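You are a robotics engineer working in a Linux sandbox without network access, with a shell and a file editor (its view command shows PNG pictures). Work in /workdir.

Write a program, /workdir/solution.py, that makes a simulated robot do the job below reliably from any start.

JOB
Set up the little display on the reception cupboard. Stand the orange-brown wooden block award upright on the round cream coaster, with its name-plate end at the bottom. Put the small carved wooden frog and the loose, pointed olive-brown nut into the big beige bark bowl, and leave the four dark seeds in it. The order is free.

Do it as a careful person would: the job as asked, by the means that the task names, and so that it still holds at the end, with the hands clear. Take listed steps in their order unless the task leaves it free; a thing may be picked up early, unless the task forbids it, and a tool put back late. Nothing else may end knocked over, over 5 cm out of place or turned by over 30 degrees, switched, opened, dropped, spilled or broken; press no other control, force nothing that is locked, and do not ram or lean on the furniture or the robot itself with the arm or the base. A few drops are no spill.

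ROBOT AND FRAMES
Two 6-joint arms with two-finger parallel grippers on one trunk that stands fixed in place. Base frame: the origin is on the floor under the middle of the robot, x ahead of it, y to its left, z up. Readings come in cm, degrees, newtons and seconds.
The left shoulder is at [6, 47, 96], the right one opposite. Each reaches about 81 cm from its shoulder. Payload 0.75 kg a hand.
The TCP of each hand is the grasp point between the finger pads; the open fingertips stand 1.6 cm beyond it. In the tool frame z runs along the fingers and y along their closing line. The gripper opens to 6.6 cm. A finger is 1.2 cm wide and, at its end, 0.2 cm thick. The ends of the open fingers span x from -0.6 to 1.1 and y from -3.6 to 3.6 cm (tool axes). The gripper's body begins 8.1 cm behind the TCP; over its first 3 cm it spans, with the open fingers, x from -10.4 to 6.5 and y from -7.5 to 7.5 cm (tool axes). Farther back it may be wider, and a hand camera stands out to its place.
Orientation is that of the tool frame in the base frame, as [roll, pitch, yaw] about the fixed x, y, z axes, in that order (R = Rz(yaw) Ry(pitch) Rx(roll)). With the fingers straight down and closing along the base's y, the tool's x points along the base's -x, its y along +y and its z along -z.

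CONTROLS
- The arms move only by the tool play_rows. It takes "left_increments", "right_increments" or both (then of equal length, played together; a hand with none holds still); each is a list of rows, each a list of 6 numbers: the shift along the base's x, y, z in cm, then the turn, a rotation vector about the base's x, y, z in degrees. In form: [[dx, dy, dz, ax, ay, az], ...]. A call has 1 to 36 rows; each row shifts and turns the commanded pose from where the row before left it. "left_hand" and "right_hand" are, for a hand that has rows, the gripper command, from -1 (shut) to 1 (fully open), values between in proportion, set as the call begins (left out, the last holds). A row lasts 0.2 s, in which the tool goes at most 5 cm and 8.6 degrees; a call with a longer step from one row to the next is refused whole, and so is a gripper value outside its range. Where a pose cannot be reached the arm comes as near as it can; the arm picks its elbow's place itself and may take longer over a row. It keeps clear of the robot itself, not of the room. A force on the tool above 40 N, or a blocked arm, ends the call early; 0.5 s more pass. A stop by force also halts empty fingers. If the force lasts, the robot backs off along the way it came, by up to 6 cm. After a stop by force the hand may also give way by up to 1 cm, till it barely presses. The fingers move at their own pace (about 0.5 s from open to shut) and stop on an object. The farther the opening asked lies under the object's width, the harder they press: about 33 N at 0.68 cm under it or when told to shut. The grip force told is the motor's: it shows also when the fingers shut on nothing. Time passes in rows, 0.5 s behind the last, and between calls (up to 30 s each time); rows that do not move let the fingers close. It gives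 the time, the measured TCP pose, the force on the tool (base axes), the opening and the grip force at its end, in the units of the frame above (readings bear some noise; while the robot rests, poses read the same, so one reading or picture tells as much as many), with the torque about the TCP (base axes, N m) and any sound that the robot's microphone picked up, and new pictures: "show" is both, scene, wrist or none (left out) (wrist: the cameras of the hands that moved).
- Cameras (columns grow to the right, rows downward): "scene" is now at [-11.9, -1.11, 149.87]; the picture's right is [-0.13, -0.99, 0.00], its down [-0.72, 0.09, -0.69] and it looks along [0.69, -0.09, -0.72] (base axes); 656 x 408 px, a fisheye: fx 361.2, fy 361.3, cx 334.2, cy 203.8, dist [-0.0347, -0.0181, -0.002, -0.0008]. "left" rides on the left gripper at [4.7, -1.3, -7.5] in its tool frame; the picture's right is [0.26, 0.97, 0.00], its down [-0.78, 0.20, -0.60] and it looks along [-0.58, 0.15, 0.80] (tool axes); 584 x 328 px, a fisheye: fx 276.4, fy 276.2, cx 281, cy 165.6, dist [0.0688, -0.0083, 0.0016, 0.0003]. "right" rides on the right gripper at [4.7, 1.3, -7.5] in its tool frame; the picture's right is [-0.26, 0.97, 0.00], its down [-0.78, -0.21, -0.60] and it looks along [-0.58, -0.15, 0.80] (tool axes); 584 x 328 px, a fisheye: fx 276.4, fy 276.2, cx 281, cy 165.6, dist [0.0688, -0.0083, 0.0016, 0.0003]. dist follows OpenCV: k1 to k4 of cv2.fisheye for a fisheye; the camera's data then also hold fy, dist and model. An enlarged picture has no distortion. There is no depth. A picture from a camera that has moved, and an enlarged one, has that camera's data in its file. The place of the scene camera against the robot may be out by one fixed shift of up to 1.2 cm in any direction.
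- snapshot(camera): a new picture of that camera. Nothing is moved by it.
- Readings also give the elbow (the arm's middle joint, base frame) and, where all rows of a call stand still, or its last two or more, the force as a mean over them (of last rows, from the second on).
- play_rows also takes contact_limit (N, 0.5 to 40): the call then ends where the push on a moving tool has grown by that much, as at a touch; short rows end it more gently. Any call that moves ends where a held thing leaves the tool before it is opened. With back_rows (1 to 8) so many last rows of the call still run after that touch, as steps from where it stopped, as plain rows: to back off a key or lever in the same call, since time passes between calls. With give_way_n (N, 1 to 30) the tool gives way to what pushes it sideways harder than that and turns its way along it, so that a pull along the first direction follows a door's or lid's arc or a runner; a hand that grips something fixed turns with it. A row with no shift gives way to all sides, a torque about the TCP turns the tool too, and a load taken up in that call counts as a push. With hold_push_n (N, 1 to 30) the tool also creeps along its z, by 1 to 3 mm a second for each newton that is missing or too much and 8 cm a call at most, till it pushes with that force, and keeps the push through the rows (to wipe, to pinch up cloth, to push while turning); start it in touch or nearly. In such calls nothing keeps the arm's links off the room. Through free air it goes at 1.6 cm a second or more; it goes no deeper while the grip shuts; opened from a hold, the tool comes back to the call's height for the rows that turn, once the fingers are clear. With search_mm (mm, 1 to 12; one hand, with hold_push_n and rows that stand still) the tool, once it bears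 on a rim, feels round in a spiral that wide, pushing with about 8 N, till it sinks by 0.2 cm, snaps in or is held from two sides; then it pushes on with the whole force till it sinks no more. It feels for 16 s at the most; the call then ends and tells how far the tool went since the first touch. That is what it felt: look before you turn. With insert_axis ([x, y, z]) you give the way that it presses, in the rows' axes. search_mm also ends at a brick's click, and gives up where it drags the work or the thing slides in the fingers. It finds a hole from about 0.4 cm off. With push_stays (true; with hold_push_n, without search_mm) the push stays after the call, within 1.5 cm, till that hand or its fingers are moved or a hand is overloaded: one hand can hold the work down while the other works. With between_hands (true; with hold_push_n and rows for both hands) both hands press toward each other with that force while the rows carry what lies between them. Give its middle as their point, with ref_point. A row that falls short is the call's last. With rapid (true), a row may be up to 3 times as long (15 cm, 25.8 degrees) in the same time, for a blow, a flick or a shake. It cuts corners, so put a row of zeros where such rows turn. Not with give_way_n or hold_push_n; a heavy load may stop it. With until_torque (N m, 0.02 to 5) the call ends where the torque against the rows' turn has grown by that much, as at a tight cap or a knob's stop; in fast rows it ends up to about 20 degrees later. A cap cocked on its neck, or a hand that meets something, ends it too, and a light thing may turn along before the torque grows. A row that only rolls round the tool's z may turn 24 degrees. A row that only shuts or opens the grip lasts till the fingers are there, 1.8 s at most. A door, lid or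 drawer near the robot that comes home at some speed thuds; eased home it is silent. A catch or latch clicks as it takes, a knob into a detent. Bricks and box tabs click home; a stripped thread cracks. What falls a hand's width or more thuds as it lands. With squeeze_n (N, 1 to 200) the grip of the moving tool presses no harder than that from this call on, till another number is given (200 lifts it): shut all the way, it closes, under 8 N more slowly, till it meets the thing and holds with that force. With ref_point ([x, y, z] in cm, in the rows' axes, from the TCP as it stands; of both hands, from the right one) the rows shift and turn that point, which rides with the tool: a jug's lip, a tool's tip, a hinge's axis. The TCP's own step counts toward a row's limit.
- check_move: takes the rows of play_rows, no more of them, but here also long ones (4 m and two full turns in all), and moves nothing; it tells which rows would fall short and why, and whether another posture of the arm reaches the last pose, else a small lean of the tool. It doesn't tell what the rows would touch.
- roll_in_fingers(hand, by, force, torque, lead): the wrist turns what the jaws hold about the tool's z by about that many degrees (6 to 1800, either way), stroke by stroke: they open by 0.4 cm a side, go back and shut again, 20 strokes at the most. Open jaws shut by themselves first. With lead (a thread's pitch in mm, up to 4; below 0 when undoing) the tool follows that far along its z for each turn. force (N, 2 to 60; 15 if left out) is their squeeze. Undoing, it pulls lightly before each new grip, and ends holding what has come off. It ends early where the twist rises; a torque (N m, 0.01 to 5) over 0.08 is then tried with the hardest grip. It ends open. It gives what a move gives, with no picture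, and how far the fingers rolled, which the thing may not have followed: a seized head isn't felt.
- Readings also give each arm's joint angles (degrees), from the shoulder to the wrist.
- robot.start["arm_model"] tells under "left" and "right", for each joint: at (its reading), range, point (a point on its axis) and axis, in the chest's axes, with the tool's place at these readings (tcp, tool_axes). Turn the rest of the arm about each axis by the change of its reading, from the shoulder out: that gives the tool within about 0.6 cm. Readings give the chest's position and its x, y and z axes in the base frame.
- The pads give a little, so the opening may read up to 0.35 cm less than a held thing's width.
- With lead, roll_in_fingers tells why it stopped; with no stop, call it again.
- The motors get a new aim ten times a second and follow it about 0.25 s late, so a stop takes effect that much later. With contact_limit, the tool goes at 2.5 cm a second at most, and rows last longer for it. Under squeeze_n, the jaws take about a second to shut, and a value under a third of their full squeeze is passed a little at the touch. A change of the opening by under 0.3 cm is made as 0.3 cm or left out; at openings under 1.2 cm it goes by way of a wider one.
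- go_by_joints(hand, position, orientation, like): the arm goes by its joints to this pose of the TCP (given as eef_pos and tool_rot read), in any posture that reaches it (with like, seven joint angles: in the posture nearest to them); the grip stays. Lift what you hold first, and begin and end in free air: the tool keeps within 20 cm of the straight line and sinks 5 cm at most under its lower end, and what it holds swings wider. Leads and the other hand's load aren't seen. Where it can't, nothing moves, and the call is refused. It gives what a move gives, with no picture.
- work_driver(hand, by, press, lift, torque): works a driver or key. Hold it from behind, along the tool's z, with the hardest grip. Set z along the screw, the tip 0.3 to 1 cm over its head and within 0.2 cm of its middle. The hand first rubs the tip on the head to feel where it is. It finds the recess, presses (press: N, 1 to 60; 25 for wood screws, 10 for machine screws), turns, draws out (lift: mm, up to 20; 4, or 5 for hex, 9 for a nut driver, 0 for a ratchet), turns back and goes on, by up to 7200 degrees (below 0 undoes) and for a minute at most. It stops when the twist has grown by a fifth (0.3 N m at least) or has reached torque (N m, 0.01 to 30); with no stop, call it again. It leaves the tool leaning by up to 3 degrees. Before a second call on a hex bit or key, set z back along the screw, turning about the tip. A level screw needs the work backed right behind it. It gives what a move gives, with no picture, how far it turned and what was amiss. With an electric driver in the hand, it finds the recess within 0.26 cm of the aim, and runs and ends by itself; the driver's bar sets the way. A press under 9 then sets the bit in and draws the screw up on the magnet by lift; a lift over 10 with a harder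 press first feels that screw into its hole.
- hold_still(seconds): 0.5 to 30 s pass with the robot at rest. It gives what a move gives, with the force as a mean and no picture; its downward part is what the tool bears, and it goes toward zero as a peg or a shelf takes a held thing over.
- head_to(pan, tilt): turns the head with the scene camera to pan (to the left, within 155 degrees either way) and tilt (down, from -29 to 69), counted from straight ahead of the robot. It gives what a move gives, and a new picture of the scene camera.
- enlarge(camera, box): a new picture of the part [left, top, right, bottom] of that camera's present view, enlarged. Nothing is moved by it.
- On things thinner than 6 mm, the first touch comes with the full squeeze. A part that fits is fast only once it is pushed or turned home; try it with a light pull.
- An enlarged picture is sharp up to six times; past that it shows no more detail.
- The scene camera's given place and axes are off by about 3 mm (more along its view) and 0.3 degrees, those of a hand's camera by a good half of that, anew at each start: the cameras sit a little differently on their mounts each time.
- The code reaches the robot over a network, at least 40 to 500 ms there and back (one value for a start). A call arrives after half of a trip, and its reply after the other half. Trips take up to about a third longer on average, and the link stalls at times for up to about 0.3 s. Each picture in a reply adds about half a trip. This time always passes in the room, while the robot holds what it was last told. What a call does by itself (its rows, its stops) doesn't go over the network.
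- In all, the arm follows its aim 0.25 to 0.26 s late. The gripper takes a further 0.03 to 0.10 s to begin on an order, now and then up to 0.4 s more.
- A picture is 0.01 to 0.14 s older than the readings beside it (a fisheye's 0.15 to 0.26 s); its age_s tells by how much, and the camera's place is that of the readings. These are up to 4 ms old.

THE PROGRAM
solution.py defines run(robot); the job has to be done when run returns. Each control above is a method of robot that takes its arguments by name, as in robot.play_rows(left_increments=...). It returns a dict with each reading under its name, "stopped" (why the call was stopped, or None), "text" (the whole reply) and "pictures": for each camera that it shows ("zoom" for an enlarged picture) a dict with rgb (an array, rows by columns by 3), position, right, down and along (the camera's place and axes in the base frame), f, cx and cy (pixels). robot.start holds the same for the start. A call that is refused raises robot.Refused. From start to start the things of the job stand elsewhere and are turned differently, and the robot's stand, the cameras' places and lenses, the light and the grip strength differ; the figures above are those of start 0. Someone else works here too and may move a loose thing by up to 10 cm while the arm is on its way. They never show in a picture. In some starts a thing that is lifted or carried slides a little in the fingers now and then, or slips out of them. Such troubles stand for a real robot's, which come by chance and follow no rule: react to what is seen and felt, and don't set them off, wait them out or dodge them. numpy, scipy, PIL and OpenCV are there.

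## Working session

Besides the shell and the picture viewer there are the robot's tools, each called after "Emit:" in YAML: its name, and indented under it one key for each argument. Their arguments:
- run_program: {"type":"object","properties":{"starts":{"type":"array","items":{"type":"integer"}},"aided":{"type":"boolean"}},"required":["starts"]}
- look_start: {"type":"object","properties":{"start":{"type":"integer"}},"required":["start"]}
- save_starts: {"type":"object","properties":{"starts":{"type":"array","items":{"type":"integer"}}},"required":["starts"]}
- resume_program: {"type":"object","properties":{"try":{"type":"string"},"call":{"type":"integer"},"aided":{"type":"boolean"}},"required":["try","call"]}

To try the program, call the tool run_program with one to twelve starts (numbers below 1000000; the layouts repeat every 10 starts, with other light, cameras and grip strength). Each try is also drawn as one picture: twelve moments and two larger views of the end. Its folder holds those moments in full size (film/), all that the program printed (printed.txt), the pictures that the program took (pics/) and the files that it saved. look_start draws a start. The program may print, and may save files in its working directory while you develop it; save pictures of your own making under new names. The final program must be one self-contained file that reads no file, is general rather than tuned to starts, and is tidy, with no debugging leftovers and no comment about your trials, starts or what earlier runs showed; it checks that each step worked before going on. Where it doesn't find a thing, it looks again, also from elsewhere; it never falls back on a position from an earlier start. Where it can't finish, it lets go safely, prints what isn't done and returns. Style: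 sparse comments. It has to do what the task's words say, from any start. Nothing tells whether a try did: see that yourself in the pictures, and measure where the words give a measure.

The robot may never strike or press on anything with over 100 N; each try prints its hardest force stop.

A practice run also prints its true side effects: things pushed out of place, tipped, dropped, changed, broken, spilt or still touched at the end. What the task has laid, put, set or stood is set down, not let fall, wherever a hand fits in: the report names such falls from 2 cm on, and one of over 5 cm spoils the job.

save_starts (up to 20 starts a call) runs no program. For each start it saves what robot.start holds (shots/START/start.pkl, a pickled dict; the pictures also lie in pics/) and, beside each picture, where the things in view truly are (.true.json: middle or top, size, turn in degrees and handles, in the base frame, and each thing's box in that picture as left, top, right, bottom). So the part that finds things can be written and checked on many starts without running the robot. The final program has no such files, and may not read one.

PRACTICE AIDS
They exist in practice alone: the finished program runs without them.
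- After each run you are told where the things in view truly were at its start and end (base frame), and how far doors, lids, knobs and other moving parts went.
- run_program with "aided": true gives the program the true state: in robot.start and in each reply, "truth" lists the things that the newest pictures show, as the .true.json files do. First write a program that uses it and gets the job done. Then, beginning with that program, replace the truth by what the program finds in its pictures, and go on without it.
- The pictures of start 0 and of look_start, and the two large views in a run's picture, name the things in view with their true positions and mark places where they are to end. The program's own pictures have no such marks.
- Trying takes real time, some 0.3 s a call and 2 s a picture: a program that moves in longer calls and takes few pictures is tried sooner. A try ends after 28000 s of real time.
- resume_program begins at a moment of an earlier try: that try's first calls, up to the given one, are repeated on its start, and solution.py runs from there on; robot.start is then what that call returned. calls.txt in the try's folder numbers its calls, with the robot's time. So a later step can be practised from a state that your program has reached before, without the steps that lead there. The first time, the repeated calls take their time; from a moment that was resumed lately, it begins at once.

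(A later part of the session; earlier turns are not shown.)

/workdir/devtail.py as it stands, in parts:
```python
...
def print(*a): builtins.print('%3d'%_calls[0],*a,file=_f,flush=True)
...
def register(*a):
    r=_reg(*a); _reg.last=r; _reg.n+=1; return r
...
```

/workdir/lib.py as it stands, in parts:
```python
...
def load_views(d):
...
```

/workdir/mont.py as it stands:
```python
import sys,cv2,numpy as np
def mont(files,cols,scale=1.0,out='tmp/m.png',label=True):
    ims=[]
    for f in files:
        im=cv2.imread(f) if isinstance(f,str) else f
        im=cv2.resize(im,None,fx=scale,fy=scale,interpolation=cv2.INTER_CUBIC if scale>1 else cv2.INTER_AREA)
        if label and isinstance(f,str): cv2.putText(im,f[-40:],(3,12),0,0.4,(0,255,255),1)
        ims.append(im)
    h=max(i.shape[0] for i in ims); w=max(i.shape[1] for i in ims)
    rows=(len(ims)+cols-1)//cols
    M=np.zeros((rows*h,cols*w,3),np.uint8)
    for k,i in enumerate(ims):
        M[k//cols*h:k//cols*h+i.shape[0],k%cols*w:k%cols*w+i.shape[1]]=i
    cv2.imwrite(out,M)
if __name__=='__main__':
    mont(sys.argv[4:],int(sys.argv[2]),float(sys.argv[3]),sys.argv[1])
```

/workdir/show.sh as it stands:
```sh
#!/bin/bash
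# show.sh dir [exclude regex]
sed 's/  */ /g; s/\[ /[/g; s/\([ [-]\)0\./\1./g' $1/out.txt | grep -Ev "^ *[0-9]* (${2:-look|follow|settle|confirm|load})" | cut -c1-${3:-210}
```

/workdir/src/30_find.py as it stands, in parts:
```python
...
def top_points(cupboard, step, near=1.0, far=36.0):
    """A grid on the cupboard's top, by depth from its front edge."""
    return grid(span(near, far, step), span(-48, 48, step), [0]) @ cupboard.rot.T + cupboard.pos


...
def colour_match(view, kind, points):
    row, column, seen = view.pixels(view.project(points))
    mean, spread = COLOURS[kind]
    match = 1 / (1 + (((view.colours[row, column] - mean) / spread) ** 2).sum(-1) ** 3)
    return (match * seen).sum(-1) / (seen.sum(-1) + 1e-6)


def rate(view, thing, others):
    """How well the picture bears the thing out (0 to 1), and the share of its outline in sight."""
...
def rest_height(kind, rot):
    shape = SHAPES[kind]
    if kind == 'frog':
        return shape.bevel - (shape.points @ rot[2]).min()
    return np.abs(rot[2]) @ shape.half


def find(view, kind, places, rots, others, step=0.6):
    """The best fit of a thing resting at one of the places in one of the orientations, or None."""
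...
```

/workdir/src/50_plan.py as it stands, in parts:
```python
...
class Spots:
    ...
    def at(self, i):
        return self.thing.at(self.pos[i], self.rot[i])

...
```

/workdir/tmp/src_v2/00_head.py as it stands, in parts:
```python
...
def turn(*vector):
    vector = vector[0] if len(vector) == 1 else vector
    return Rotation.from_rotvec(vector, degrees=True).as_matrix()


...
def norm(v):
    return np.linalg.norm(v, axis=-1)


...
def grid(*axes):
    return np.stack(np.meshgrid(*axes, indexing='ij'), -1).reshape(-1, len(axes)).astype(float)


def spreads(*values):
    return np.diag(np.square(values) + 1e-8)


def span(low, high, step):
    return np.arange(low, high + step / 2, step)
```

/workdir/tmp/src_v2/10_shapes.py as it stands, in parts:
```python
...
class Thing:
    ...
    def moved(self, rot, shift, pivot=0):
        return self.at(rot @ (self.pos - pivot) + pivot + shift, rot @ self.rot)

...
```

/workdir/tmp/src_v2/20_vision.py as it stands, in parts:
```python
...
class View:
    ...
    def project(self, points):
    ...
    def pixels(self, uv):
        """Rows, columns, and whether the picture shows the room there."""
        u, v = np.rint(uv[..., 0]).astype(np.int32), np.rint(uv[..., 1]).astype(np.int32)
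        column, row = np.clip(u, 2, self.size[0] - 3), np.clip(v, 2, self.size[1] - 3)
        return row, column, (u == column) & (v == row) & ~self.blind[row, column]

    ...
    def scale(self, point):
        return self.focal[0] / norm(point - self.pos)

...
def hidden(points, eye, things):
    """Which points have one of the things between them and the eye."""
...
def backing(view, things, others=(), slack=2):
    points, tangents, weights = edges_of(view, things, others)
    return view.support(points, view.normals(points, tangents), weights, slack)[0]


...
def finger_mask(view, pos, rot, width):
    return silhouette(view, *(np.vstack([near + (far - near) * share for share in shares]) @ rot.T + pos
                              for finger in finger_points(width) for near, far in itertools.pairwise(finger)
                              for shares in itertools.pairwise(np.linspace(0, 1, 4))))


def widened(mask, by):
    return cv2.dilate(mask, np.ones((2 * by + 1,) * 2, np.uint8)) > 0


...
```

View /workdir/tmp/m.png

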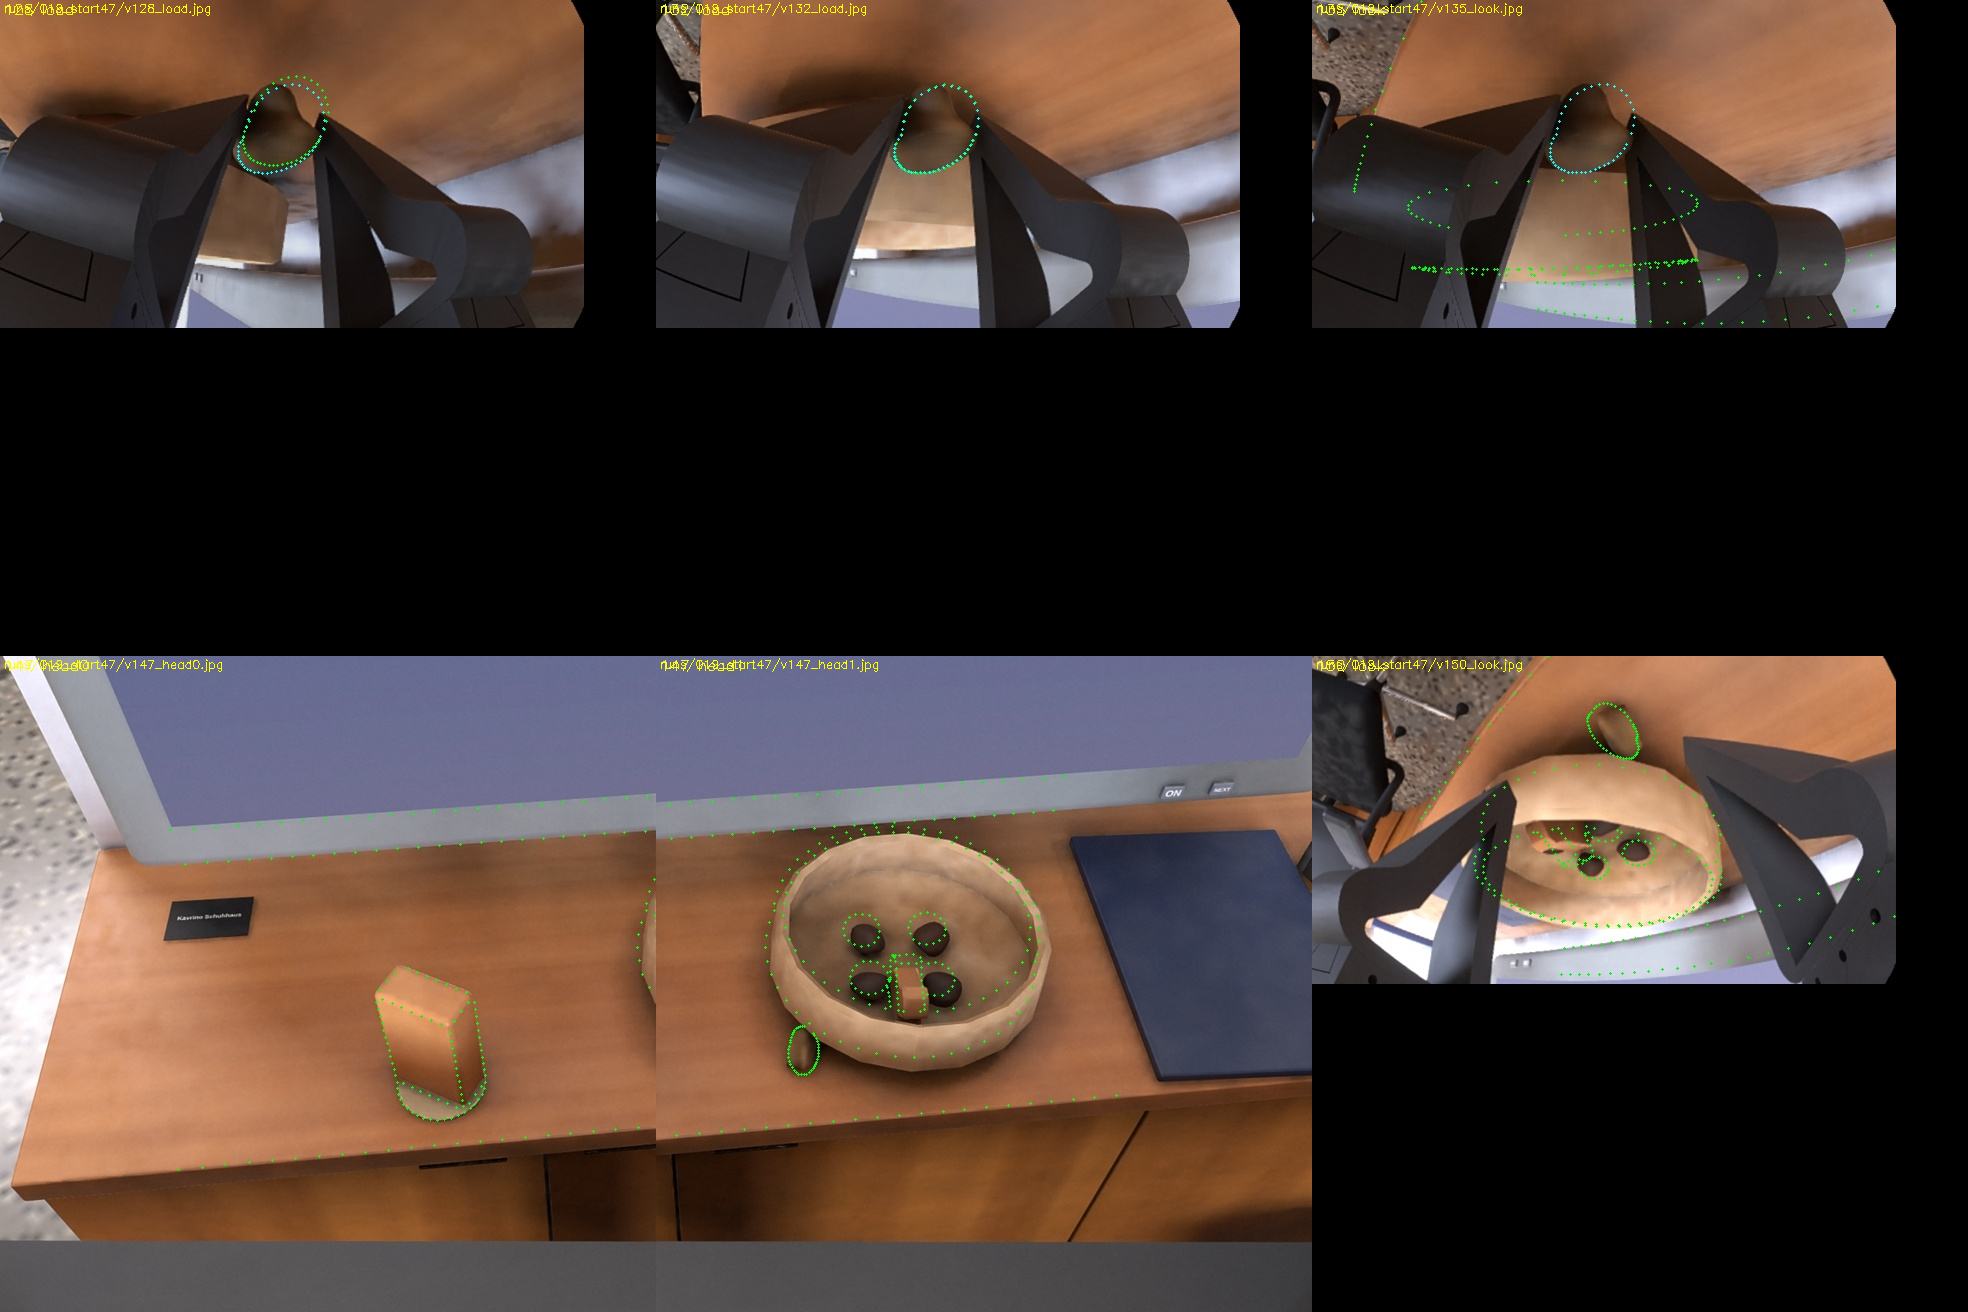

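```bash
cd /workdir; cat lib.py; cat mv.py; python3 mv.py runs/019_start47 278 295; python3 mv.py runs/019_start47 130 190 | cut -c1-200; ./show.sh runs/019_start47 XXX | sed -n '/^ 43 PLAN/,/^101 SURVEY/p'
```

```text
import glob
for f in sorted(glob.glob('/workdir/src/*.py')): exec(compile(open(f).read(),f,'exec'))
from mont import mont
import pickle
np.set_printoptions(precision=2,suppress=True,linewidth=170)
def true_things(T):
    W={}
    for k in('award','frog','nut','coaster','bowl'):
        t=T[k]; W[k]=Thing(k,t['centre'][:2]+[70+SHAPES[k].half[2]],turn(0,0,t['yaw']+(90 if k=='nut' else 0)))
    off=W['bowl'].pos-[53.6,-17.3,73.9]
    W['cupboard']=Thing('cupboard',np.array([34.3,0,70])+off,turn(0,0,6.2))
    for i,t in enumerate(T.get('seeds',[])): W[f'seed{i}']=Thing('seed',t['centre'])
    return W
def draw(view,things,s=1,col=(0,255,0),im=None):
    if im is None:
        im=cv2.resize(np.ascontiguousarray(view.rgb[:,:,::-1]),None,fx=s,fy=s,interpolation=cv2.INTER_CUBIC)
    if things:
        p,t,w=edges_of(view,list(things))
        uv=view.project(p); ok=view.pixels(uv)[2]
        for (u,v) in uv[ok]: cv2.circle(im,(int((u+.5)*s),int((v+.5)*s)),1,col,-1)
    return im
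def load_views(d):
    for o in pickle.load(open(d+'/views.pkl','rb')):
        R=o['rot']; v=View(dict(position=o['pos'],right=R[:,0],down=R[:,1],along=R[:,2],f=o['focal'][0],fy=o['focal'][1],cx=o['centre'][0],cy=o['centre'][1],dist=o['dist'],rgb=cv2.imdecode(o['png'],1)))
        W={k:Thing(*t) for k,t in o['world'].items()}
        if o['arm']:
            side,p,r,w,l=o['arm']; v.blind=widened(finger_mask(v,p,r,w),7)
            if l: v.blind|=widened(silhouette(v,Thing(*l).skin),10)
        take_colours(v,W); yield o,v,W
import pickle,sys,numpy as np
np.set_printoptions(precision=2,suppress=True,linewidth=200)
st,L=pickle.load(open(sys.argv[1]+'/moves.pkl','rb'))
for k,r in L:
    if float(sys.argv[2])<=r['clock']<=float(sys.argv[3]):
        h='left' if 'left_increments' in k else 'right'; R=np.array(k[h+'_increments'])
        print(r['clock'],h[0],len(R),R.sum(0)[:3],k.get(h+'_hand',''),r[h+'_eef_pos'],'F',r[h+'_contact_force'],r.get(h+'_mean force',''),r[h+'_gripper_width'],(r['stopped'] or '')[:20])
278.6 l 3 [ 0.13 -0.56  3.05]  [40.36, -4.61, 74.03] F [6.2, -15.3, -11.3]  2.59 
279.9 l 3 [-0.09 -0.06  0.59]  [40.29, -4.64, 74.43] F [4.1, -6.7, -10.7]  2.59 
281.9 l 4 [-0.73  0.37 -3.38]  [40.07, -5.21, 74.4] F [2.9, -3.8, 4.4]  2.59 
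283.8 l 6 [ 0.41  0.09 -0.33]  [40.0, -4.94, 73.72] F [-7.0, 13.0, 7.4]  2.59 
285.2 l 3 [-0.   -0.18 -0.69]  [39.98, -5.04, 72.91] F [-8.5, 16.0, 8.3]  2.59 
287.1 l 6 [-0.01  0.01 -0.6 ]  [39.92, -4.99, 72.36] F [-8.0, 15.2, 8.3]  2.59 
289.4 l 6 [ 0.   -0.07 -0.6 ]  [39.95, -5.04, 71.87] F [-5.8, 11.7, 3.5]  0.0 stopped in row 5 (le
290.7 l 2 [0. 0. 0.] -0.6363636363636364 [40.18, -4.94, 72.02] F [1.5, -2.6, 0.8] [-0.98, 3.23, 2.18] 1.22 
293.5 l 10 [-0.8  -1.15  7.26]  [39.2, -5.79, 77.36] F [9.6, -16.5, -9.0]  1.22 
130.9 r 17 [-3.42  3.25 -0.55]  [46.8, -17.45, 80.57] F [17.5, 11.9, -6.0]  2.3 
136.0 r 3 [-0.05  0.   -0.01]  [46.62, -17.49, 80.56] F [15.8, 12.7, -6.5]  2.3 
139.1 r 12 [-0.5   0.25 -9.48]  [46.62, -16.79, 74.22] F [-10.7, -7.9, 16.5]  2.3 
141.5 r 8 [ 0.04 -0.73 -1.25]  [46.98, -16.71, 74.03] F [-16.7, -9.2, 24.9]  2.3 
144.3 r 8 [-0.78 -0.79 -1.33]  [47.04, -16.75, 73.9] F [-1.5, 4.0, 28.9]  2.3 
147.2 r 8 [0.25 0.   8.85]  [45.82, -18.68, 77.41] F [16.1, 11.7, -9.5]  2.3 
154.5 r 25 [0.32 1.06 1.43]  [45.98, -17.89, 78.84] F [15.9, 11.7, -6.9]  2.3 
160.4 r 24 [0.68 0.66 1.51]  [46.41, -17.2, 80.17] F [-1.7, -0.8, -8.6]  2.3 
166.6 r 5 [-0.07 -0.4  -0.47]  [46.49, -17.4, 79.91] F [14.6, 12.9, -7.0]  2.3 
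169.8 r 12 [-0.28 -0.18 -9.37]  [46.8, -17.37, 73.27] F [-8.7, -7.2, 11.5]  2.3 
171.8 r 6 [-0.52  0.2  -0.84]  [46.88, -17.31, 73.07] F [-6.4, -7.2, 19.0]  2.3 
173.7 r 6 [-0.65 -0.25 -0.92]  [46.9, -17.28, 73.05] F [3.8, -0.9, 24.4]  2.3 
176.0 r 6 [ 0.38  0.27 -0.31]  [46.95, -17.26, 72.83] F [-15.2, -15.1, 28.5]  2.3 
177.0 r 1 [0.   0.   0.38]  [46.95, -17.24, 72.83] F [-8.6, -11.5, 26.2]  2.3 
179.2 r 2 [0. 0. 0.] 0.06060606060606055 [46.93, -17.21, 72.85] F [0.3, 1.6, 0.8] [0.85, 1.06, 0.52] 3.49 
182.0 r 10 [0.76 0.17 8.22]  [45.9, -17.54, 76.79] F [-1.1, -0.1, -9.8]  3.49 
189.8 r 12 [ 2.45 -0.1   6.88]  [48.82, -17.18, 85.68] F [-16.0, -10.4, 1.3]  3.49 
 43 PLAN right frog bowl c1.6 g0.0 lean0 tilt0 o5.1 [54.3 -23.8 73.7]
 45 follow r 3.5 err [-.1 -.4 -1.4] [-.8 1.1 . ] dq [-.3 1.2 .9 -.1 -.7 -.3]
 46 look r sc0.73 n1 d [.5 .2 -.2] [1.4 -.1 1.2] cal [-.2 .1 -. 1.1 -.8 -1.6 .3 -.1 -. ]
 47 follow r 3.5 err [.1 .2 .8] [1.1 .4 . ] dq [-.4 -.7 -.8 1.4 1.5 -1.3]
 48 look r sc0.76 n1 d [.1 .1 .1] [.4 -.1 . ] cal [-.3 .1 -.1 1.5 -.9 -2. .3 -.1 -. ]
 48 confirm frog [43. -32.7 72.5] y-144 s0.68 ('frog', .68) moved [.7 .5 . ]
 50 look r sc0.69 n1 d [.2 -.1 -.1] [-.1 . . ] cal [-.3 .2 -.2 1.6 -.8 -2.1 .4 -.2 -.1]
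 50 confirm frog [43. -32.6 72.5] y-143 s0.69 ('frog', .69) moved [-. . -.]
 56 shut 2.3 hand moved [. . .]
 58 load frog d [.1 -.1 -.4] [-. .6 -.4] w 2.3 at [43.1 -32.7 75.4] sc0.50 true [41.8, -33.3, 75.1] 0
 60 load frog d [. -. -.] [-. . -.] w 2.3 at [49.7 -36.1 75.4] sc0.64 true [48.4, -36.6, 75.0] 1
 62 load frog d [. .1 -. ] [.2 . .6] w 2.3 at [55. -38.6 77.4] sc0.64 true [53.9, -39.2, 77.0] 1
 64 load frog d [. -. -.3] [-.1 1. -. ] w 2.3 at [55. -36.7 82.3] sc0.55 true [54.0, -37.3, 81.6] 2
 66 load frog d [-. -. .] [. . .] w 2.3 at [54.5 -30.4 82.5] sc0.54 true [53.7, -31.1, 81.8] 2
 68 SLID frog d [.2 . -.8] [.1 -1.2 .3] w 2.3 at [54.4 -24.1 83.1] sc0.54 true [53.7, -24.7, 81.6] 2
 70 load frog d [-. -. -.] [. . .] w 2.3 at [50.8 -20.6 82.6] sc0.52 true [49.9, -21.2, 81.1] 1
 72 load frog d [-. -. -.] [. -. -.] w 2.3 at [47.4 -17.2 82.1] sc0.57 true [46.4, -17.6, 80.6] 2
 75 load frog d [. . .] [. -. .] w 2.3 at [47.4 -17.2 82.1] sc0.56 true [46.4, -17.6, 80.6] 2
 75 look r sc0.72 n4 d [.1 -.3 . ] [-.1 .2 . ] cal [-.6 .1 -.1 1.8 -.7 -2.5 .5 -.1 -.1]
 77 follow r .9 err [. .4 1.3] [1. -1. -.3] dq [.3 -1.9 .9 .3 -.5 .4]
 78 follow r .3 err [.4 .5 1.1] [1. -1. .1] dq [.1 -1.1 -.2 .3 -.1 -.2]
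 79 follow r .3 err [.5 .5 .9] [1.1 -1.2 -.1] dq [. -1. -.1 .3 -.5 -. ]
 79 the right hand ended 1.1 cm off its aim
 80 follow r 1.5 err [-.8 -1.4 -3.2] [-2.6 2.6 .1] dq [-.6 3. 1.3 -.6 -.6 -.3]
 81 SLID frog d [1. -. -.5] [-.2 -3.1 -.1] w 2.3 at [45.7 -18.6 79.5] sc0.60 true [45.6, -18.8, 77.9] 19
 84 load frog d [. -. -.] [-. -. .] w 2.3 at [48.3 -17.2 82.2] sc0.46 true [46.6, -17.4, 80.6] 15
 87 load frog d [. . .] [-. -. -.] w 2.3 at [48.3 -17.2 82.2] sc0.45 true [46.6, -17.4, 80.6] 15
 87 look r sc0.70 n4 d [-. .2 -. ] [.5 .1 .5] cal [-.7 .1 -.1 2.1 -.8 -3. .5 -.1 -.1]
 89 follow r .9 err [.3 -. .8] [.4 -.9 .1] dq [-.2 -1.3 .7 -.2 -.4 -.2]
 91 settle [-.1 -. 7.5] -> [.4 . .6] .7 calls 3
 93 lower [.1 . -.2] calls 2 base z 72.43
 95 follow r .9 err [-1.1 -.2 -2.1] [-1. 2.1 .5] dq [.3 1.9 .9 .6 -.6 -.5]
 98 look r sc0.72 n1 d [.2 -.1 -.4] [-.3 -.5 .6] cal [-.7 .3 .1 1.9 -1.6 -3.3 .5 -.2 -.1]
 98 confirm frog [48.4 -17.3 73.7] y2 s0.67 ('frog', .67) moved [. -. .]
 99 follow r 3.5 err [.3 .4 1.4] [-1. 2. .3] dq [2.4 1.8 -4.1 -1.3 4.1 1.9]
101 SURVEY t=199 seeds 4 [('b', .49), ('a', .83), ('c', .52), ('n', .85), ('n', .46)]
```

```bash
cd /workdir; cat > t20.py <<'E'
from lib import *
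for o,v,W in load_views('runs/019_start47'):
    if o['tag']=='look' and o['n'] in (150,156,162,168):
        t=W['nut']; others=[x for k,x in W.items() if k!='nut']
        print(o['n'],t.pos,rate(v,t,others), 'true',o['truth']['nut']['centre'],o['truth']['bowl']['centre'],W['bowl'].pos)
        core=t.shape.core@t.rot.T+t.pos
        r,c,s=v.pixels(v.project(core)); print(v.colours[r,c].round(2).tolist(), colour_match(v,'nut',core))
        print(backing(v,[t],others,0.15*v.scale(t.pos)))
        pts=top_points(W['cupboard'],1.5,2,27); pts=pts[~hidden(pts,v.pos,[t for k,t in W.items() if k!='cupboard'])]
        r,c,s=v.pixels(v.project(pts)); print(s.sum(), np.median(v.colours[r,c][s],0), v.rgb[r,c][s].mean(0))
        if o['n']==150: cv2.imwrite('tmp/a.png',cv2.resize(v.rgb[20:140,230:390,::-1],None,fx=5,fy=5))
E
python3 t20.py
```

```text
150 [43.32 -7.54 71.2 ] (np.float64(0.1605005787251974), np.float64(0.9999999791666672)) true [42.8, -7.4, 71.3] [52.2, -17.7, 73.9] [ 54.35 -17.29  73.9 ]
[[-0.09000000357627869, -0.0, -0.38999998569488525], [-0.07000000029802322, 0.019999999552965164, -0.4000000059604645], [-0.10000000149011612, -0.029999999329447746, -0.38999998569488525], [-0.07000000029802322, 0.029999999329447746, -0.27000001072883606], [-0.10000000149011612, -0.019999999552965164, -0.6200000047683716], [-0.09000000357627869, -0.009999999776482582, -0.3400000035762787]] 0.16207604365972025
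0.3986733351301085
140 [-0.01 -0.01  0.  ] [177.99 119.79  83.49]
156 [43.28 -7.54 71.2 ] (np.float64(0.14607728232343867), np.float64(0.9999999795918372)) true [42.8, -7.4, 71.3] [52.2, -17.7, 73.9] [ 54.35 -17.29  73.9 ]
[[-0.09000000357627869, 0.009999999776482582, -0.3400000035762787], [-0.07999999821186066, 0.019999999552965164, -0.33000001311302185], [-0.07999999821186066, 0.009999999776482582, -0.3700000047683716], [-0.05000000074505806, 0.07000000029802322, -0.3799999952316284], [-0.07999999821186066, 0.009999999776482582, -0.4000000059604645], [-0.07999999821186066, 0.029999999329447746, -0.3700000047683716]] 0.072636329534063
0.5420080481954462
143 [-0.01 -0.   -0.  ] [165.29 110.6   76.61]
162 [43.35 -7.55 71.2 ] (np.float64(0.18189730825968503), np.float64(0.9591836530612249)) true [42.8, -7.4, 71.3] [52.2, -17.7, 73.9] [ 54.35 -17.29  73.9 ]
[[-0.09000000357627869, -0.0, -0.3400000035762787], [-0.07999999821186066, 0.009999999776482582, -0.33000001311302185], [-0.07000000029802322, 0.009999999776482582, -0.3499999940395355], [-0.05000000074505806, 0.05000000074505806, -0.3499999940395355], [-0.09000000357627869, -0.019999999552965164, -0.28999999165534973], [-0.07000000029802322, 0.029999999329447746, -0.36000001430511475]] 0.11875261545051106
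0.527842895608019
143 [-0.01 -0.01  0.  ] [167.54 111.85  77.02]
168 [43.03 -7.5  71.2 ] (np.float64(0.129178756200422), np.float64(0.9999999782608701)) true [42.8, -7.4, 71.3] [52.2, -17.7, 73.9] [ 54.35 -17.29  73.9 ]
[[-0.07000000029802322, 0.009999999776482582, -0.38999998569488525], [-0.07000000029802322, 0.019999999552965164, -0.3199999928474426], [-0.07999999821186066, 0.009999999776482582, -0.30000001192092896], [-0.05000000074505806, 0.05000000074505806, -0.3100000023841858], [-0.09000000357627869, -0.009999999776482582, -0.47999998927116394], [-0.05999999865889549, 0.029999999329447746, -0.33000001311302185]] 0.06393789203005946
0.5108718132570946
164 [-0.   -0.01 -0.  ] [181.24 121.68  84.24]
```

View /workdir/tmp/a.png

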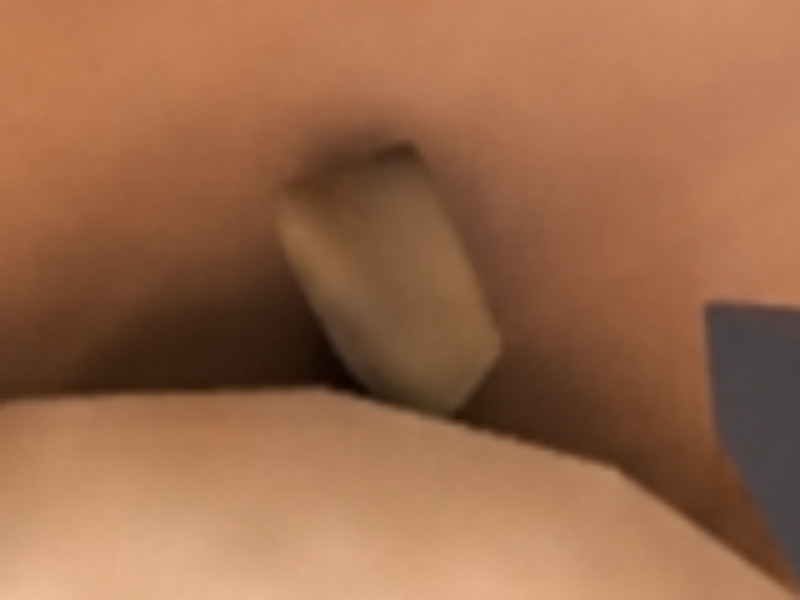

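```bash
cd /workdir; ls runs/*/views.pkl | wc -l; cat > t21.py <<'E'
from lib import *
import glob
out=collections.defaultdict(list)
for d in sorted(glob.glob('runs/01[5-9]_*/views.pkl')):
    d=d[:-10]
    for o,v,W in load_views(d):
        if o['tag'] not in('look','head'): continue
        for k in('nut','frog','award'):
            if k not in W or k not in o['truth']: continue
            t=W[k]
            if norm(t.pos-o['truth'][k]['centre'])>2.2: continue
            others=[x for n,x in W.items() if n!=k]
            sc,sh=rate(v,t,others)
            if sh<.7: continue
            core=t.shape.core@t.rot.T+t.pos
            r,c,s=v.pixels(v.project(core))
            if s.sum()<3: continue
            inb=norm((t.pos-W['bowl'].pos)[:2])<11.5
            out[k,o['tag'],inb].append((*np.median(v.colours[r,c][s],0),colour_match(v,k,core),backing(v,[t],others,.15*v.scale(t.pos)),int(d[5:8]),int(d.split('start')[1]),o['n']))
pickle.dump(dict(out),open('tmp/cols.pkl','wb'))
for k,a in sorted(out.items()):
    a=np.array(a); print(k,len(a)); print(np.percentile(a[:,:5],[1,5,25,50,75,95,99],axis=0).T)
E
time python3 t21.py
```

```text
39
('award', 'head', np.False_) 179
[[-0.09 -0.08 -0.05 -0.03 -0.02  0.01  0.04]
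 [-0.01  0.    0.02  0.03  0.05  0.06  0.07]
 [-0.15  0.07  0.19  0.24  0.28  0.45  0.47]
 [ 0.75  0.77  0.87  0.97  0.99  0.99  1.  ]
 [ 0.65  0.74  0.79  0.83  0.85  0.91  0.92]]
('award', 'look', np.False_) 106
[[-0.1  -0.07 -0.06 -0.04 -0.03  0.09  0.14]
 [-0.09 -0.07 -0.04 -0.03 -0.    0.06  0.1 ]
 [-0.42 -0.29  0.09  0.16  0.22  0.34  0.37]
 [ 0.32  0.52  0.8   0.94  0.97  0.99  1.  ]
 [ 0.55  0.64  0.71  0.76  0.8   0.84  0.88]]
('frog', 'head', np.False_) 132
[[-0.03 -0.02 -0.01  0.01  0.02  0.05  0.05]
 [-0.04 -0.02 -0.02  0.03  0.04  0.06  0.07]
 [-0.01  0.    0.07  0.11  0.15  0.22  0.27]
 [ 0.68  0.71  0.74  0.9   0.96  0.99  1.  ]
 [ 0.61  0.66  0.75  0.79  0.83  0.88  0.89]]
('frog', 'head', np.True_) 16
[[-0.04 -0.04 -0.03 -0.01  0.01  0.03  0.05]
 [-0.02 -0.01 -0.01  0.02  0.04  0.06  0.08]
 [-0.42 -0.22  0.06  0.16  0.21  0.22  0.23]
 [ 0.63  0.71  0.78  0.88  0.89  0.94  0.95]
 [ 0.54  0.63  0.69  0.78  0.81  0.88  0.89]]
('frog', 'look', np.False_) 122
[[-0.06 -0.04 -0.03 -0.    0.02  0.04  0.05]
 [-0.06 -0.04 -0.    0.03  0.05  0.08  0.09]
 [-0.12 -0.06  0.02  0.1   0.2   0.3   0.37]
 [ 0.63  0.86  0.93  0.98  0.99  1.    1.  ]
 [ 0.42  0.45  0.59  0.67  0.75  0.83  0.86]]
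('frog', 'look', np.True_) 30
[[-0.08 -0.06 -0.01  0.01  0.02  0.04  0.08]
 [-0.09 -0.07 -0.03 -0.01  0.02  0.07  0.09]
 [-0.53 -0.3  -0.19 -0.07  0.02  0.27  0.29]
 [ 0.52  0.59  0.82  0.94  0.99  0.99  1.  ]
 [ 0.61  0.67  0.77  0.82  0.87  0.89  0.89]]
('nut', 'head', np.False_) 104
[[-0.19 -0.18 -0.17 -0.16 -0.15 -0.12 -0.11]
 [-0.1  -0.1  -0.08 -0.06 -0.05  0.    0.02]
 [-0.3  -0.29 -0.25 -0.18 -0.14 -0.07  0.08]
 [ 0.39  0.43  0.96  0.99  1.    1.    1.  ]
 [ 0.69  0.72  0.78  0.84  0.89  0.92  0.93]]
('nut', 'head', np.True_) 33
[[-0.17 -0.17 -0.16 -0.16 -0.14 -0.13 -0.13]
 [-0.13 -0.12 -0.11 -0.1  -0.08 -0.07 -0.06]
 [-0.45 -0.44 -0.39 -0.3  -0.25 -0.22 -0.2 ]
 [ 0.78  0.79  0.93  0.97  0.99  1.    1.  ]
 [ 0.35  0.47  0.53  0.71  0.8   0.82  0.83]]
('nut', 'look', np.False_) 201
[[-0.18 -0.17 -0.15 -0.14 -0.12 -0.1  -0.08]
 [-0.14 -0.12 -0.1  -0.08 -0.07 -0.01  0.02]
 [-0.44 -0.41 -0.34 -0.28 -0.22 -0.14 -0.1 ]
 [ 0.12  0.41  0.85  0.95  0.99  1.    1.  ]
 [ 0.5   0.57  0.7   0.76  0.81  0.87  0.88]]
('nut', 'look', np.True_) 45
[[-0.17 -0.16 -0.13 -0.12 -0.08 -0.02  0.  ]
 [-0.17 -0.16 -0.11 -0.07 -0.04  0.01  0.05]
 [-1.53 -1.34 -0.59 -0.5  -0.43 -0.27 -0.18]
 [ 0.    0.    0.22  0.4   0.6   0.86  0.9 ]
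 [ 0.05  0.07  0.3   0.43  0.55  0.6   0.63]]
real	2m10.780s
user	2m6.185s
sys	0m3.563s
```

```bash
cd /workdir; cat > t22.py <<'E'
import re,glob,sys
for d in sorted(sum((glob.glob(a) for a in sys.argv[2:]),[])):
    rows=[]
    for l in open(d+'/out.txt'):
        m=re.match(r'\s*(\d+)\s+(load|SLID) '+sys.argv[1]+r' d \[(.*?)\].* at \[(.*?)\] sc([\d.]+) true \[(.*?)\] (\d+)',l)
        if m:
            dz=float(m[3].split()[2]); z=float(m[4].split()[2]); tz=float(m[6].split(',')[2])
            rows.append('%+.1f'%(z-tz)+('(%+.1f)'%dz if abs(dz)>.25 else ''))
        elif ' shut ' in l and rows: rows.append('|')
    print(d[5:],' '.join(rows))
E
python3 t22.py frog 'runs/018_*' 'runs/019_start4[4-9]' 'runs/019_start41' 'runs/019_start5*'; echo; python3 t22.py nut 'runs/018_*' 'runs/019_start4[4-9]' 'runs/019_start41' 'runs/019_start5*';echo; python3 t22.py award 'runs/018_*' 'runs/019_start4[4-9]' 'runs/019_start41' 'runs/019_start5*'
python3 mont.py tmp/m.png 3 1 runs/019_start47/v0{58,62,64,68,72,81}_load.jpg
```

```text
018_start0 +0.1(-0.3) +0.2 +0.4(+0.3) +0.3 +0.3
018_start23 +0.1 +0.1 +0.1 +0.0 +0.1 +0.0 +0.0 +0.0
018_start30 +0.1 +0.0 +0.0 +0.2(+0.3) +0.2 +0.1 +0.1 +0.1
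018_start31 -0.1 +0.0 +0.1 +0.1 +0.2 +0.2
018_start33 +0.1 +0.1 +0.2 +0.2(+0.3) +0.2 +0.2(+0.3) +0.3(+0.6) +0.2 +0.1 +0.1
018_start37 +0.1 -0.1 -0.1 +0.0 +0.0 +0.1 +0.0 +0.0
018_start38 +0.1 +0.1 +0.1 +0.1 +0.0 +0.0
018_start7 +0.0 +0.1 +0.0 +0.0 +0.0 +0.0 -0.1 -0.1 -0.1 -0.1 | | |
019_start41 +0.0 +0.0 +0.0 +0.1 +0.1 +0.1 +0.1
019_start44 +0.2 +0.2 +0.1 +0.1 +0.1 +0.1
019_start45 +0.0 +0.0 -0.1 +0.0 -0.1 +0.0 +0.0 +0.0
019_start46 +0.1 +0.1 +0.2 +0.1 +0.1 +0.0 +0.0
019_start47 +0.3(-0.4) +0.4 +0.4 +0.7(-0.3) +0.7 +1.5(-0.8) +1.5 +1.5 +1.5 +1.6(-0.5) +1.6 +1.6 | |
019_start48 +0.1 +0.2 +0.0 +0.1 +0.1 +0.1 +0.1
019_start49 +0.1 +0.0 +0.0 +0.0 +0.0 -0.1 -0.1
019_start52 +0.1 +0.1 +0.1 +0.1 +0.1 +0.1 +0.1
019_start57 +0.1 +0.2 +0.2 +0.1 +0.1 +0.1

018_start0 +0.2(-0.3) +0.2 +0.2 +0.2 +0.2 +0.2 | | | -0.2 -0.3 -0.3 -0.2 -0.3 -0.2 -0.3 -0.4 -0.4 | +0.2(-0.4) +0.1 +0.1 +0.1 +0.1 |
018_start23 +0.2(-0.4) +0.4 +0.5 +0.5 +0.5 | +0.6(-0.6) +0.6 +0.6 +0.5 +0.4 |
018_start30 +0.0 +0.0 +0.0 +0.0 +0.0 | | +0.1 +0.3 +0.2 +0.2 +0.2 +0.3 +0.2 +0.2 +0.2 +0.2 +0.2 | +0.0 +0.0 +0.1 -0.1 -0.1 |
018_start31 +0.3(-0.4) +0.3 +0.4 +0.4 +0.4 +0.3 +0.3 | +0.2 +0.2 +0.1 +0.2 +0.2 |
018_start33 +0.2(-0.3) +0.3 +0.4 +0.4 +0.4 +0.4 | +0.2 +0.3 +0.3 +0.4 +0.4 |
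018_start37 +0.2 +0.2 +0.3 +0.3 +0.4 | -0.2 -0.3 -0.3 -0.3 -0.4 -0.3 -0.4 |
018_start38 +0.0 -0.2 -0.3 -0.3 -0.3 | +0.3(-0.3) +0.3 +0.5 +0.4 +0.4 |
018_start7 +0.1 +0.0 +0.0 +0.1 +0.1 | +0.0 +0.0 +0.0 -0.1 +0.1 -0.1 +0.0
019_start41 +0.3(-0.3) +0.4 +0.3 +0.3 +0.2 +0.2 +0.2 | +0.0 +0.1 +0.0 +0.0 +0.0 |
019_start44 +0.1 +0.2 +0.3 +0.2 +0.2 +0.2 | | +0.3(-0.4) +0.3 +0.3 +0.3 +0.3 +0.3 +0.4 +0.3 | +0.3(-0.4) +0.3 +0.4 +0.4 +0.4 +0.4 |
019_start45 +0.0 +0.0 +0.0 +0.0 | +0.4(-0.3) +0.5 +0.4 +0.3 +0.3 |
019_start46 +0.0 +0.0 +0.0 +0.1 +0.1 | +0.0 +0.0 +0.1 +0.2 +0.0 +0.2 +0.2 |
019_start47 +0.2(-0.3) +0.2 +0.2 +0.2 +0.2
019_start48 +0.1 +0.0 -0.1 -0.1 -0.2 -0.1 -0.1 | +0.2 +0.1 +0.3 +0.2 +0.2 |
019_start49 +0.1 +0.1 +0.2 +0.2 +0.2 | +0.0(-0.3) +0.1 +0.1 +0.0 +0.0 |
019_start52 +0.0 +0.1 +0.1 +0.3 +0.3 +0.3 +0.3 +0.3 | | +0.3(-0.4) +0.4 +0.4 +0.4 +0.4 +0.2 +0.2 +0.2 +0.1 +0.2 +0.2 | +0.2 +0.2 +0.2 +0.2 +0.2 |
019_start57 +0.1 +0.0 +0.0 +0.0 +0.1 | -0.2 -0.4 -0.3 -0.4 -0.4 -0.4 |

018_start0 +0.0 +0.1(+1.7) +0.0 -0.1 -0.1 | | -0.2(+1.2) -0.4(+3.4) -0.2 -0.1 | +0.0 +0.0 +0.0 +0.0 +0.0 +0.0 | | |
018_start23 +0.1 +0.0(+0.3) +0.0 | +0.0 +0.0 -0.1 +0.0 -0.1 -0.1 -0.1 -0.1 -0.1 | | |
018_start30 -0.1 -0.1 +0.0 -0.1 +0.0 +0.0 -0.1 -0.1 | | |
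018_start31 +0.0 -0.1 +0.1 +0.1 +0.0 +0.0 -0.1 -0.1 | | |
018_start33 -0.2(+1.8) +0.0 +0.0 -0.1 -0.1 -0.2 -0.2 -0.2 -0.3 -0.2 | | |
018_start37 +0.0 +0.1 +0.1 +0.1 +0.1 | | |
018_start38 -0.2 -0.2 +1.2(-1.3) -0.3(+1.5) -0.1 -0.1 -0.1 | | |
018_start7 +0.0 +0.0 +0.0 +0.0 +0.0 | | | |
019_start41 +0.0 -0.1 +0.1 +0.0 +0.0 -0.1 -0.1 -0.1 | | |
019_start44 +0.0 +0.1 +0.0 +0.0 +0.0 -0.1 +0.0 +0.0 | | |
019_start45 -0.2 -0.1 -0.1 -0.1 -0.1 +0.0 -0.1 +0.0 | | |
019_start46 +0.0 -0.1 -0.1 -0.1 -0.1 -0.1 -0.1 | | |
019_start47 -0.1 +0.0 -0.1 -0.1 -0.1 | | |
019_start48 -0.4(+2.0) -0.3 -0.3 -0.3 -0.3 -0.3 | | |
019_start49 -0.1 -0.1 -0.2 -0.2 -0.1 -0.2 -0.1 -0.1 | | |
019_start52 -0.1 -0.1 +0.0 +0.0 +0.0 +0.0 +0.1 +0.1 +0.1 +0.1 | | |
019_start57 -0.2(+0.3) -0.2 -0.2 -0.2 -0.2 | | |
```

View /workdir/tmp/m.png

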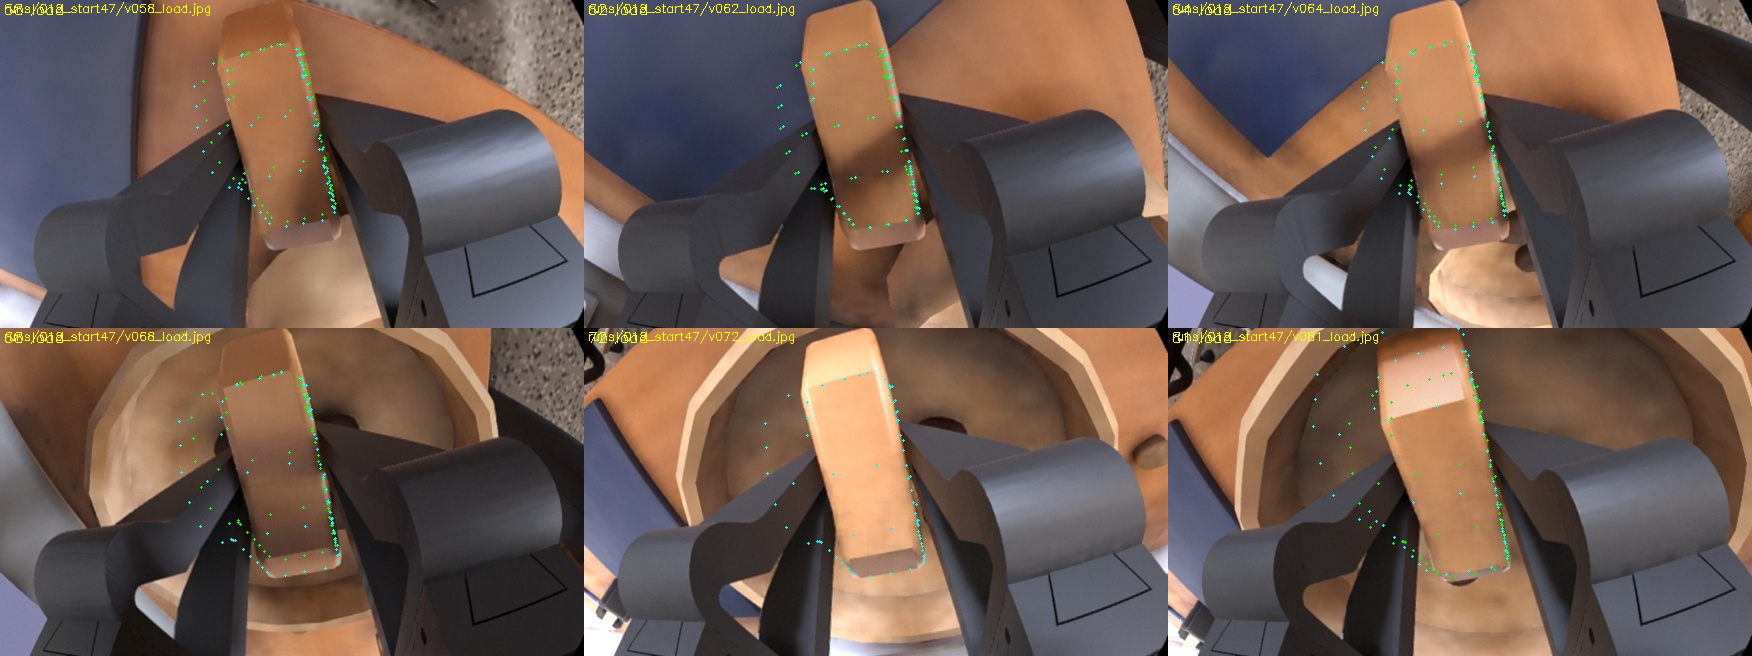

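```bash
cd /workdir; cat > t23.py <<'E'
from lib import *
import glob
for d in sorted(glob.glob('runs/01[89]_*/views.pkl')):
    d=d[:-10]; row=[]; first=True
    for o,v,W in load_views(d):
        if o['tag']=='look' and o['arm'][4] is None and 'frog' in W and 'frog' in o['truth'] and W['frog'].pos[2]<73 and W['frog'].rot[2,2]>.9 and norm(o['arm'][1]-W['frog'].pos)<15:
            t=W['frog']; others=[x for k,x in W.items() if k!='frog']; ty=o['truth']['frog']['yaw']
            fits=[]
            for flip in (0,180):
                places = t.pos + grid(*[span(-2, 2, 0.5)] * 2, [-rest_height(t.kind, t.rot)])
                f=find(v,'frog',places,[turn(0,0,ty+flip+a) for a in(-10,0,10)],others,.5)
                fits.append(f.score if f else 0)
            row.append('map%+.0f %.2f/%.2f'%((t.yaw-ty+90)%360-90,*fits))
        if o['tag']=='load' and first:
            first=False; side,p,r,w,l=o['arm']; h=Thing(*l); v.blind=widened(finger_mask(v,p,r,w),7)
            b=Thing(*o['before']).moved(r,p); ty=o['truth']['frog']['yaw']
            axes=np.kron(np.eye(2),r); doubt=axes@spreads(.4,.08,.3,1,4,1)@axes.T+spreads(0,0,.2,0,0,0)
            sc=[register(v,[g],p,doubt,3).score for g in (b,b.at(b.pos,b.rot@turn(0,0,180)))]
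            row.append('LOAD %+.0f %.2f/%.2f'%((b.yaw-ty+90)%360-90,*sc))
    print(d[5:],' | '.join(row),flush=True)
E
time python3 t23.py
```

```text
018_start0 map-0 0.63/0.52 | map+0 0.65/0.45 | LOAD +1 0.66/0.36
018_start23 map+2 0.64/0.42 | map-2 0.70/0.41 | LOAD -1 0.70/0.25
018_start30 map-0 0.60/0.50 | map-0 0.51/0.38 | LOAD +1 0.70/0.34
018_start31 map-0 0.75/0.49 | map+0 0.83/0.57 | LOAD +0 0.78/0.39
018_start33 map+1 0.63/0.40 | map-1 0.70/0.44 | LOAD -1 0.68/0.30
018_start37 map-3 0.53/0.50 | map-1 0.64/0.59 | LOAD +0 0.59/0.48
018_start38 map+0 0.78/0.48 | map-0 0.82/0.59 | LOAD +0 0.82/0.44
018_start7 map-3 0.57/0.56 | map-1 0.62/0.58 | LOAD -0 0.53/0.43
019_start41 map-1 0.80/0.50 | map-1 0.82/0.60 | LOAD +0 0.84/0.39
019_start44 map-1 0.81/0.49 | map-1 0.85/0.56 | LOAD -0 0.78/0.40
019_start45 map+2 0.61/0.50 | map+1 0.59/0.40 | LOAD +1 0.82/0.54
019_start46 map+1 0.72/0.51 | map+0 0.79/0.55 | LOAD +0 0.67/0.33
019_start47 map-1 0.67/0.68 | map+180 0.81/0.69 | LOAD +180 0.60/0.71
019_start48 map+2 0.84/0.59 | map+1 0.87/0.56 | LOAD +1 0.81/0.47
019_start49 map+4 0.74/0.51 | map-1 0.80/0.56 | LOAD -0 0.78/0.42
019_start52 map-1 0.79/0.49 | map-1 0.85/0.58 | LOAD -0 0.81/0.37
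019_start57 map-1 0.53/0.47 | map+1 0.66/0.59 | LOAD -0 0.74/0.45
real	0m34.412s
user	0m33.459s
sys	0m0.742s
```

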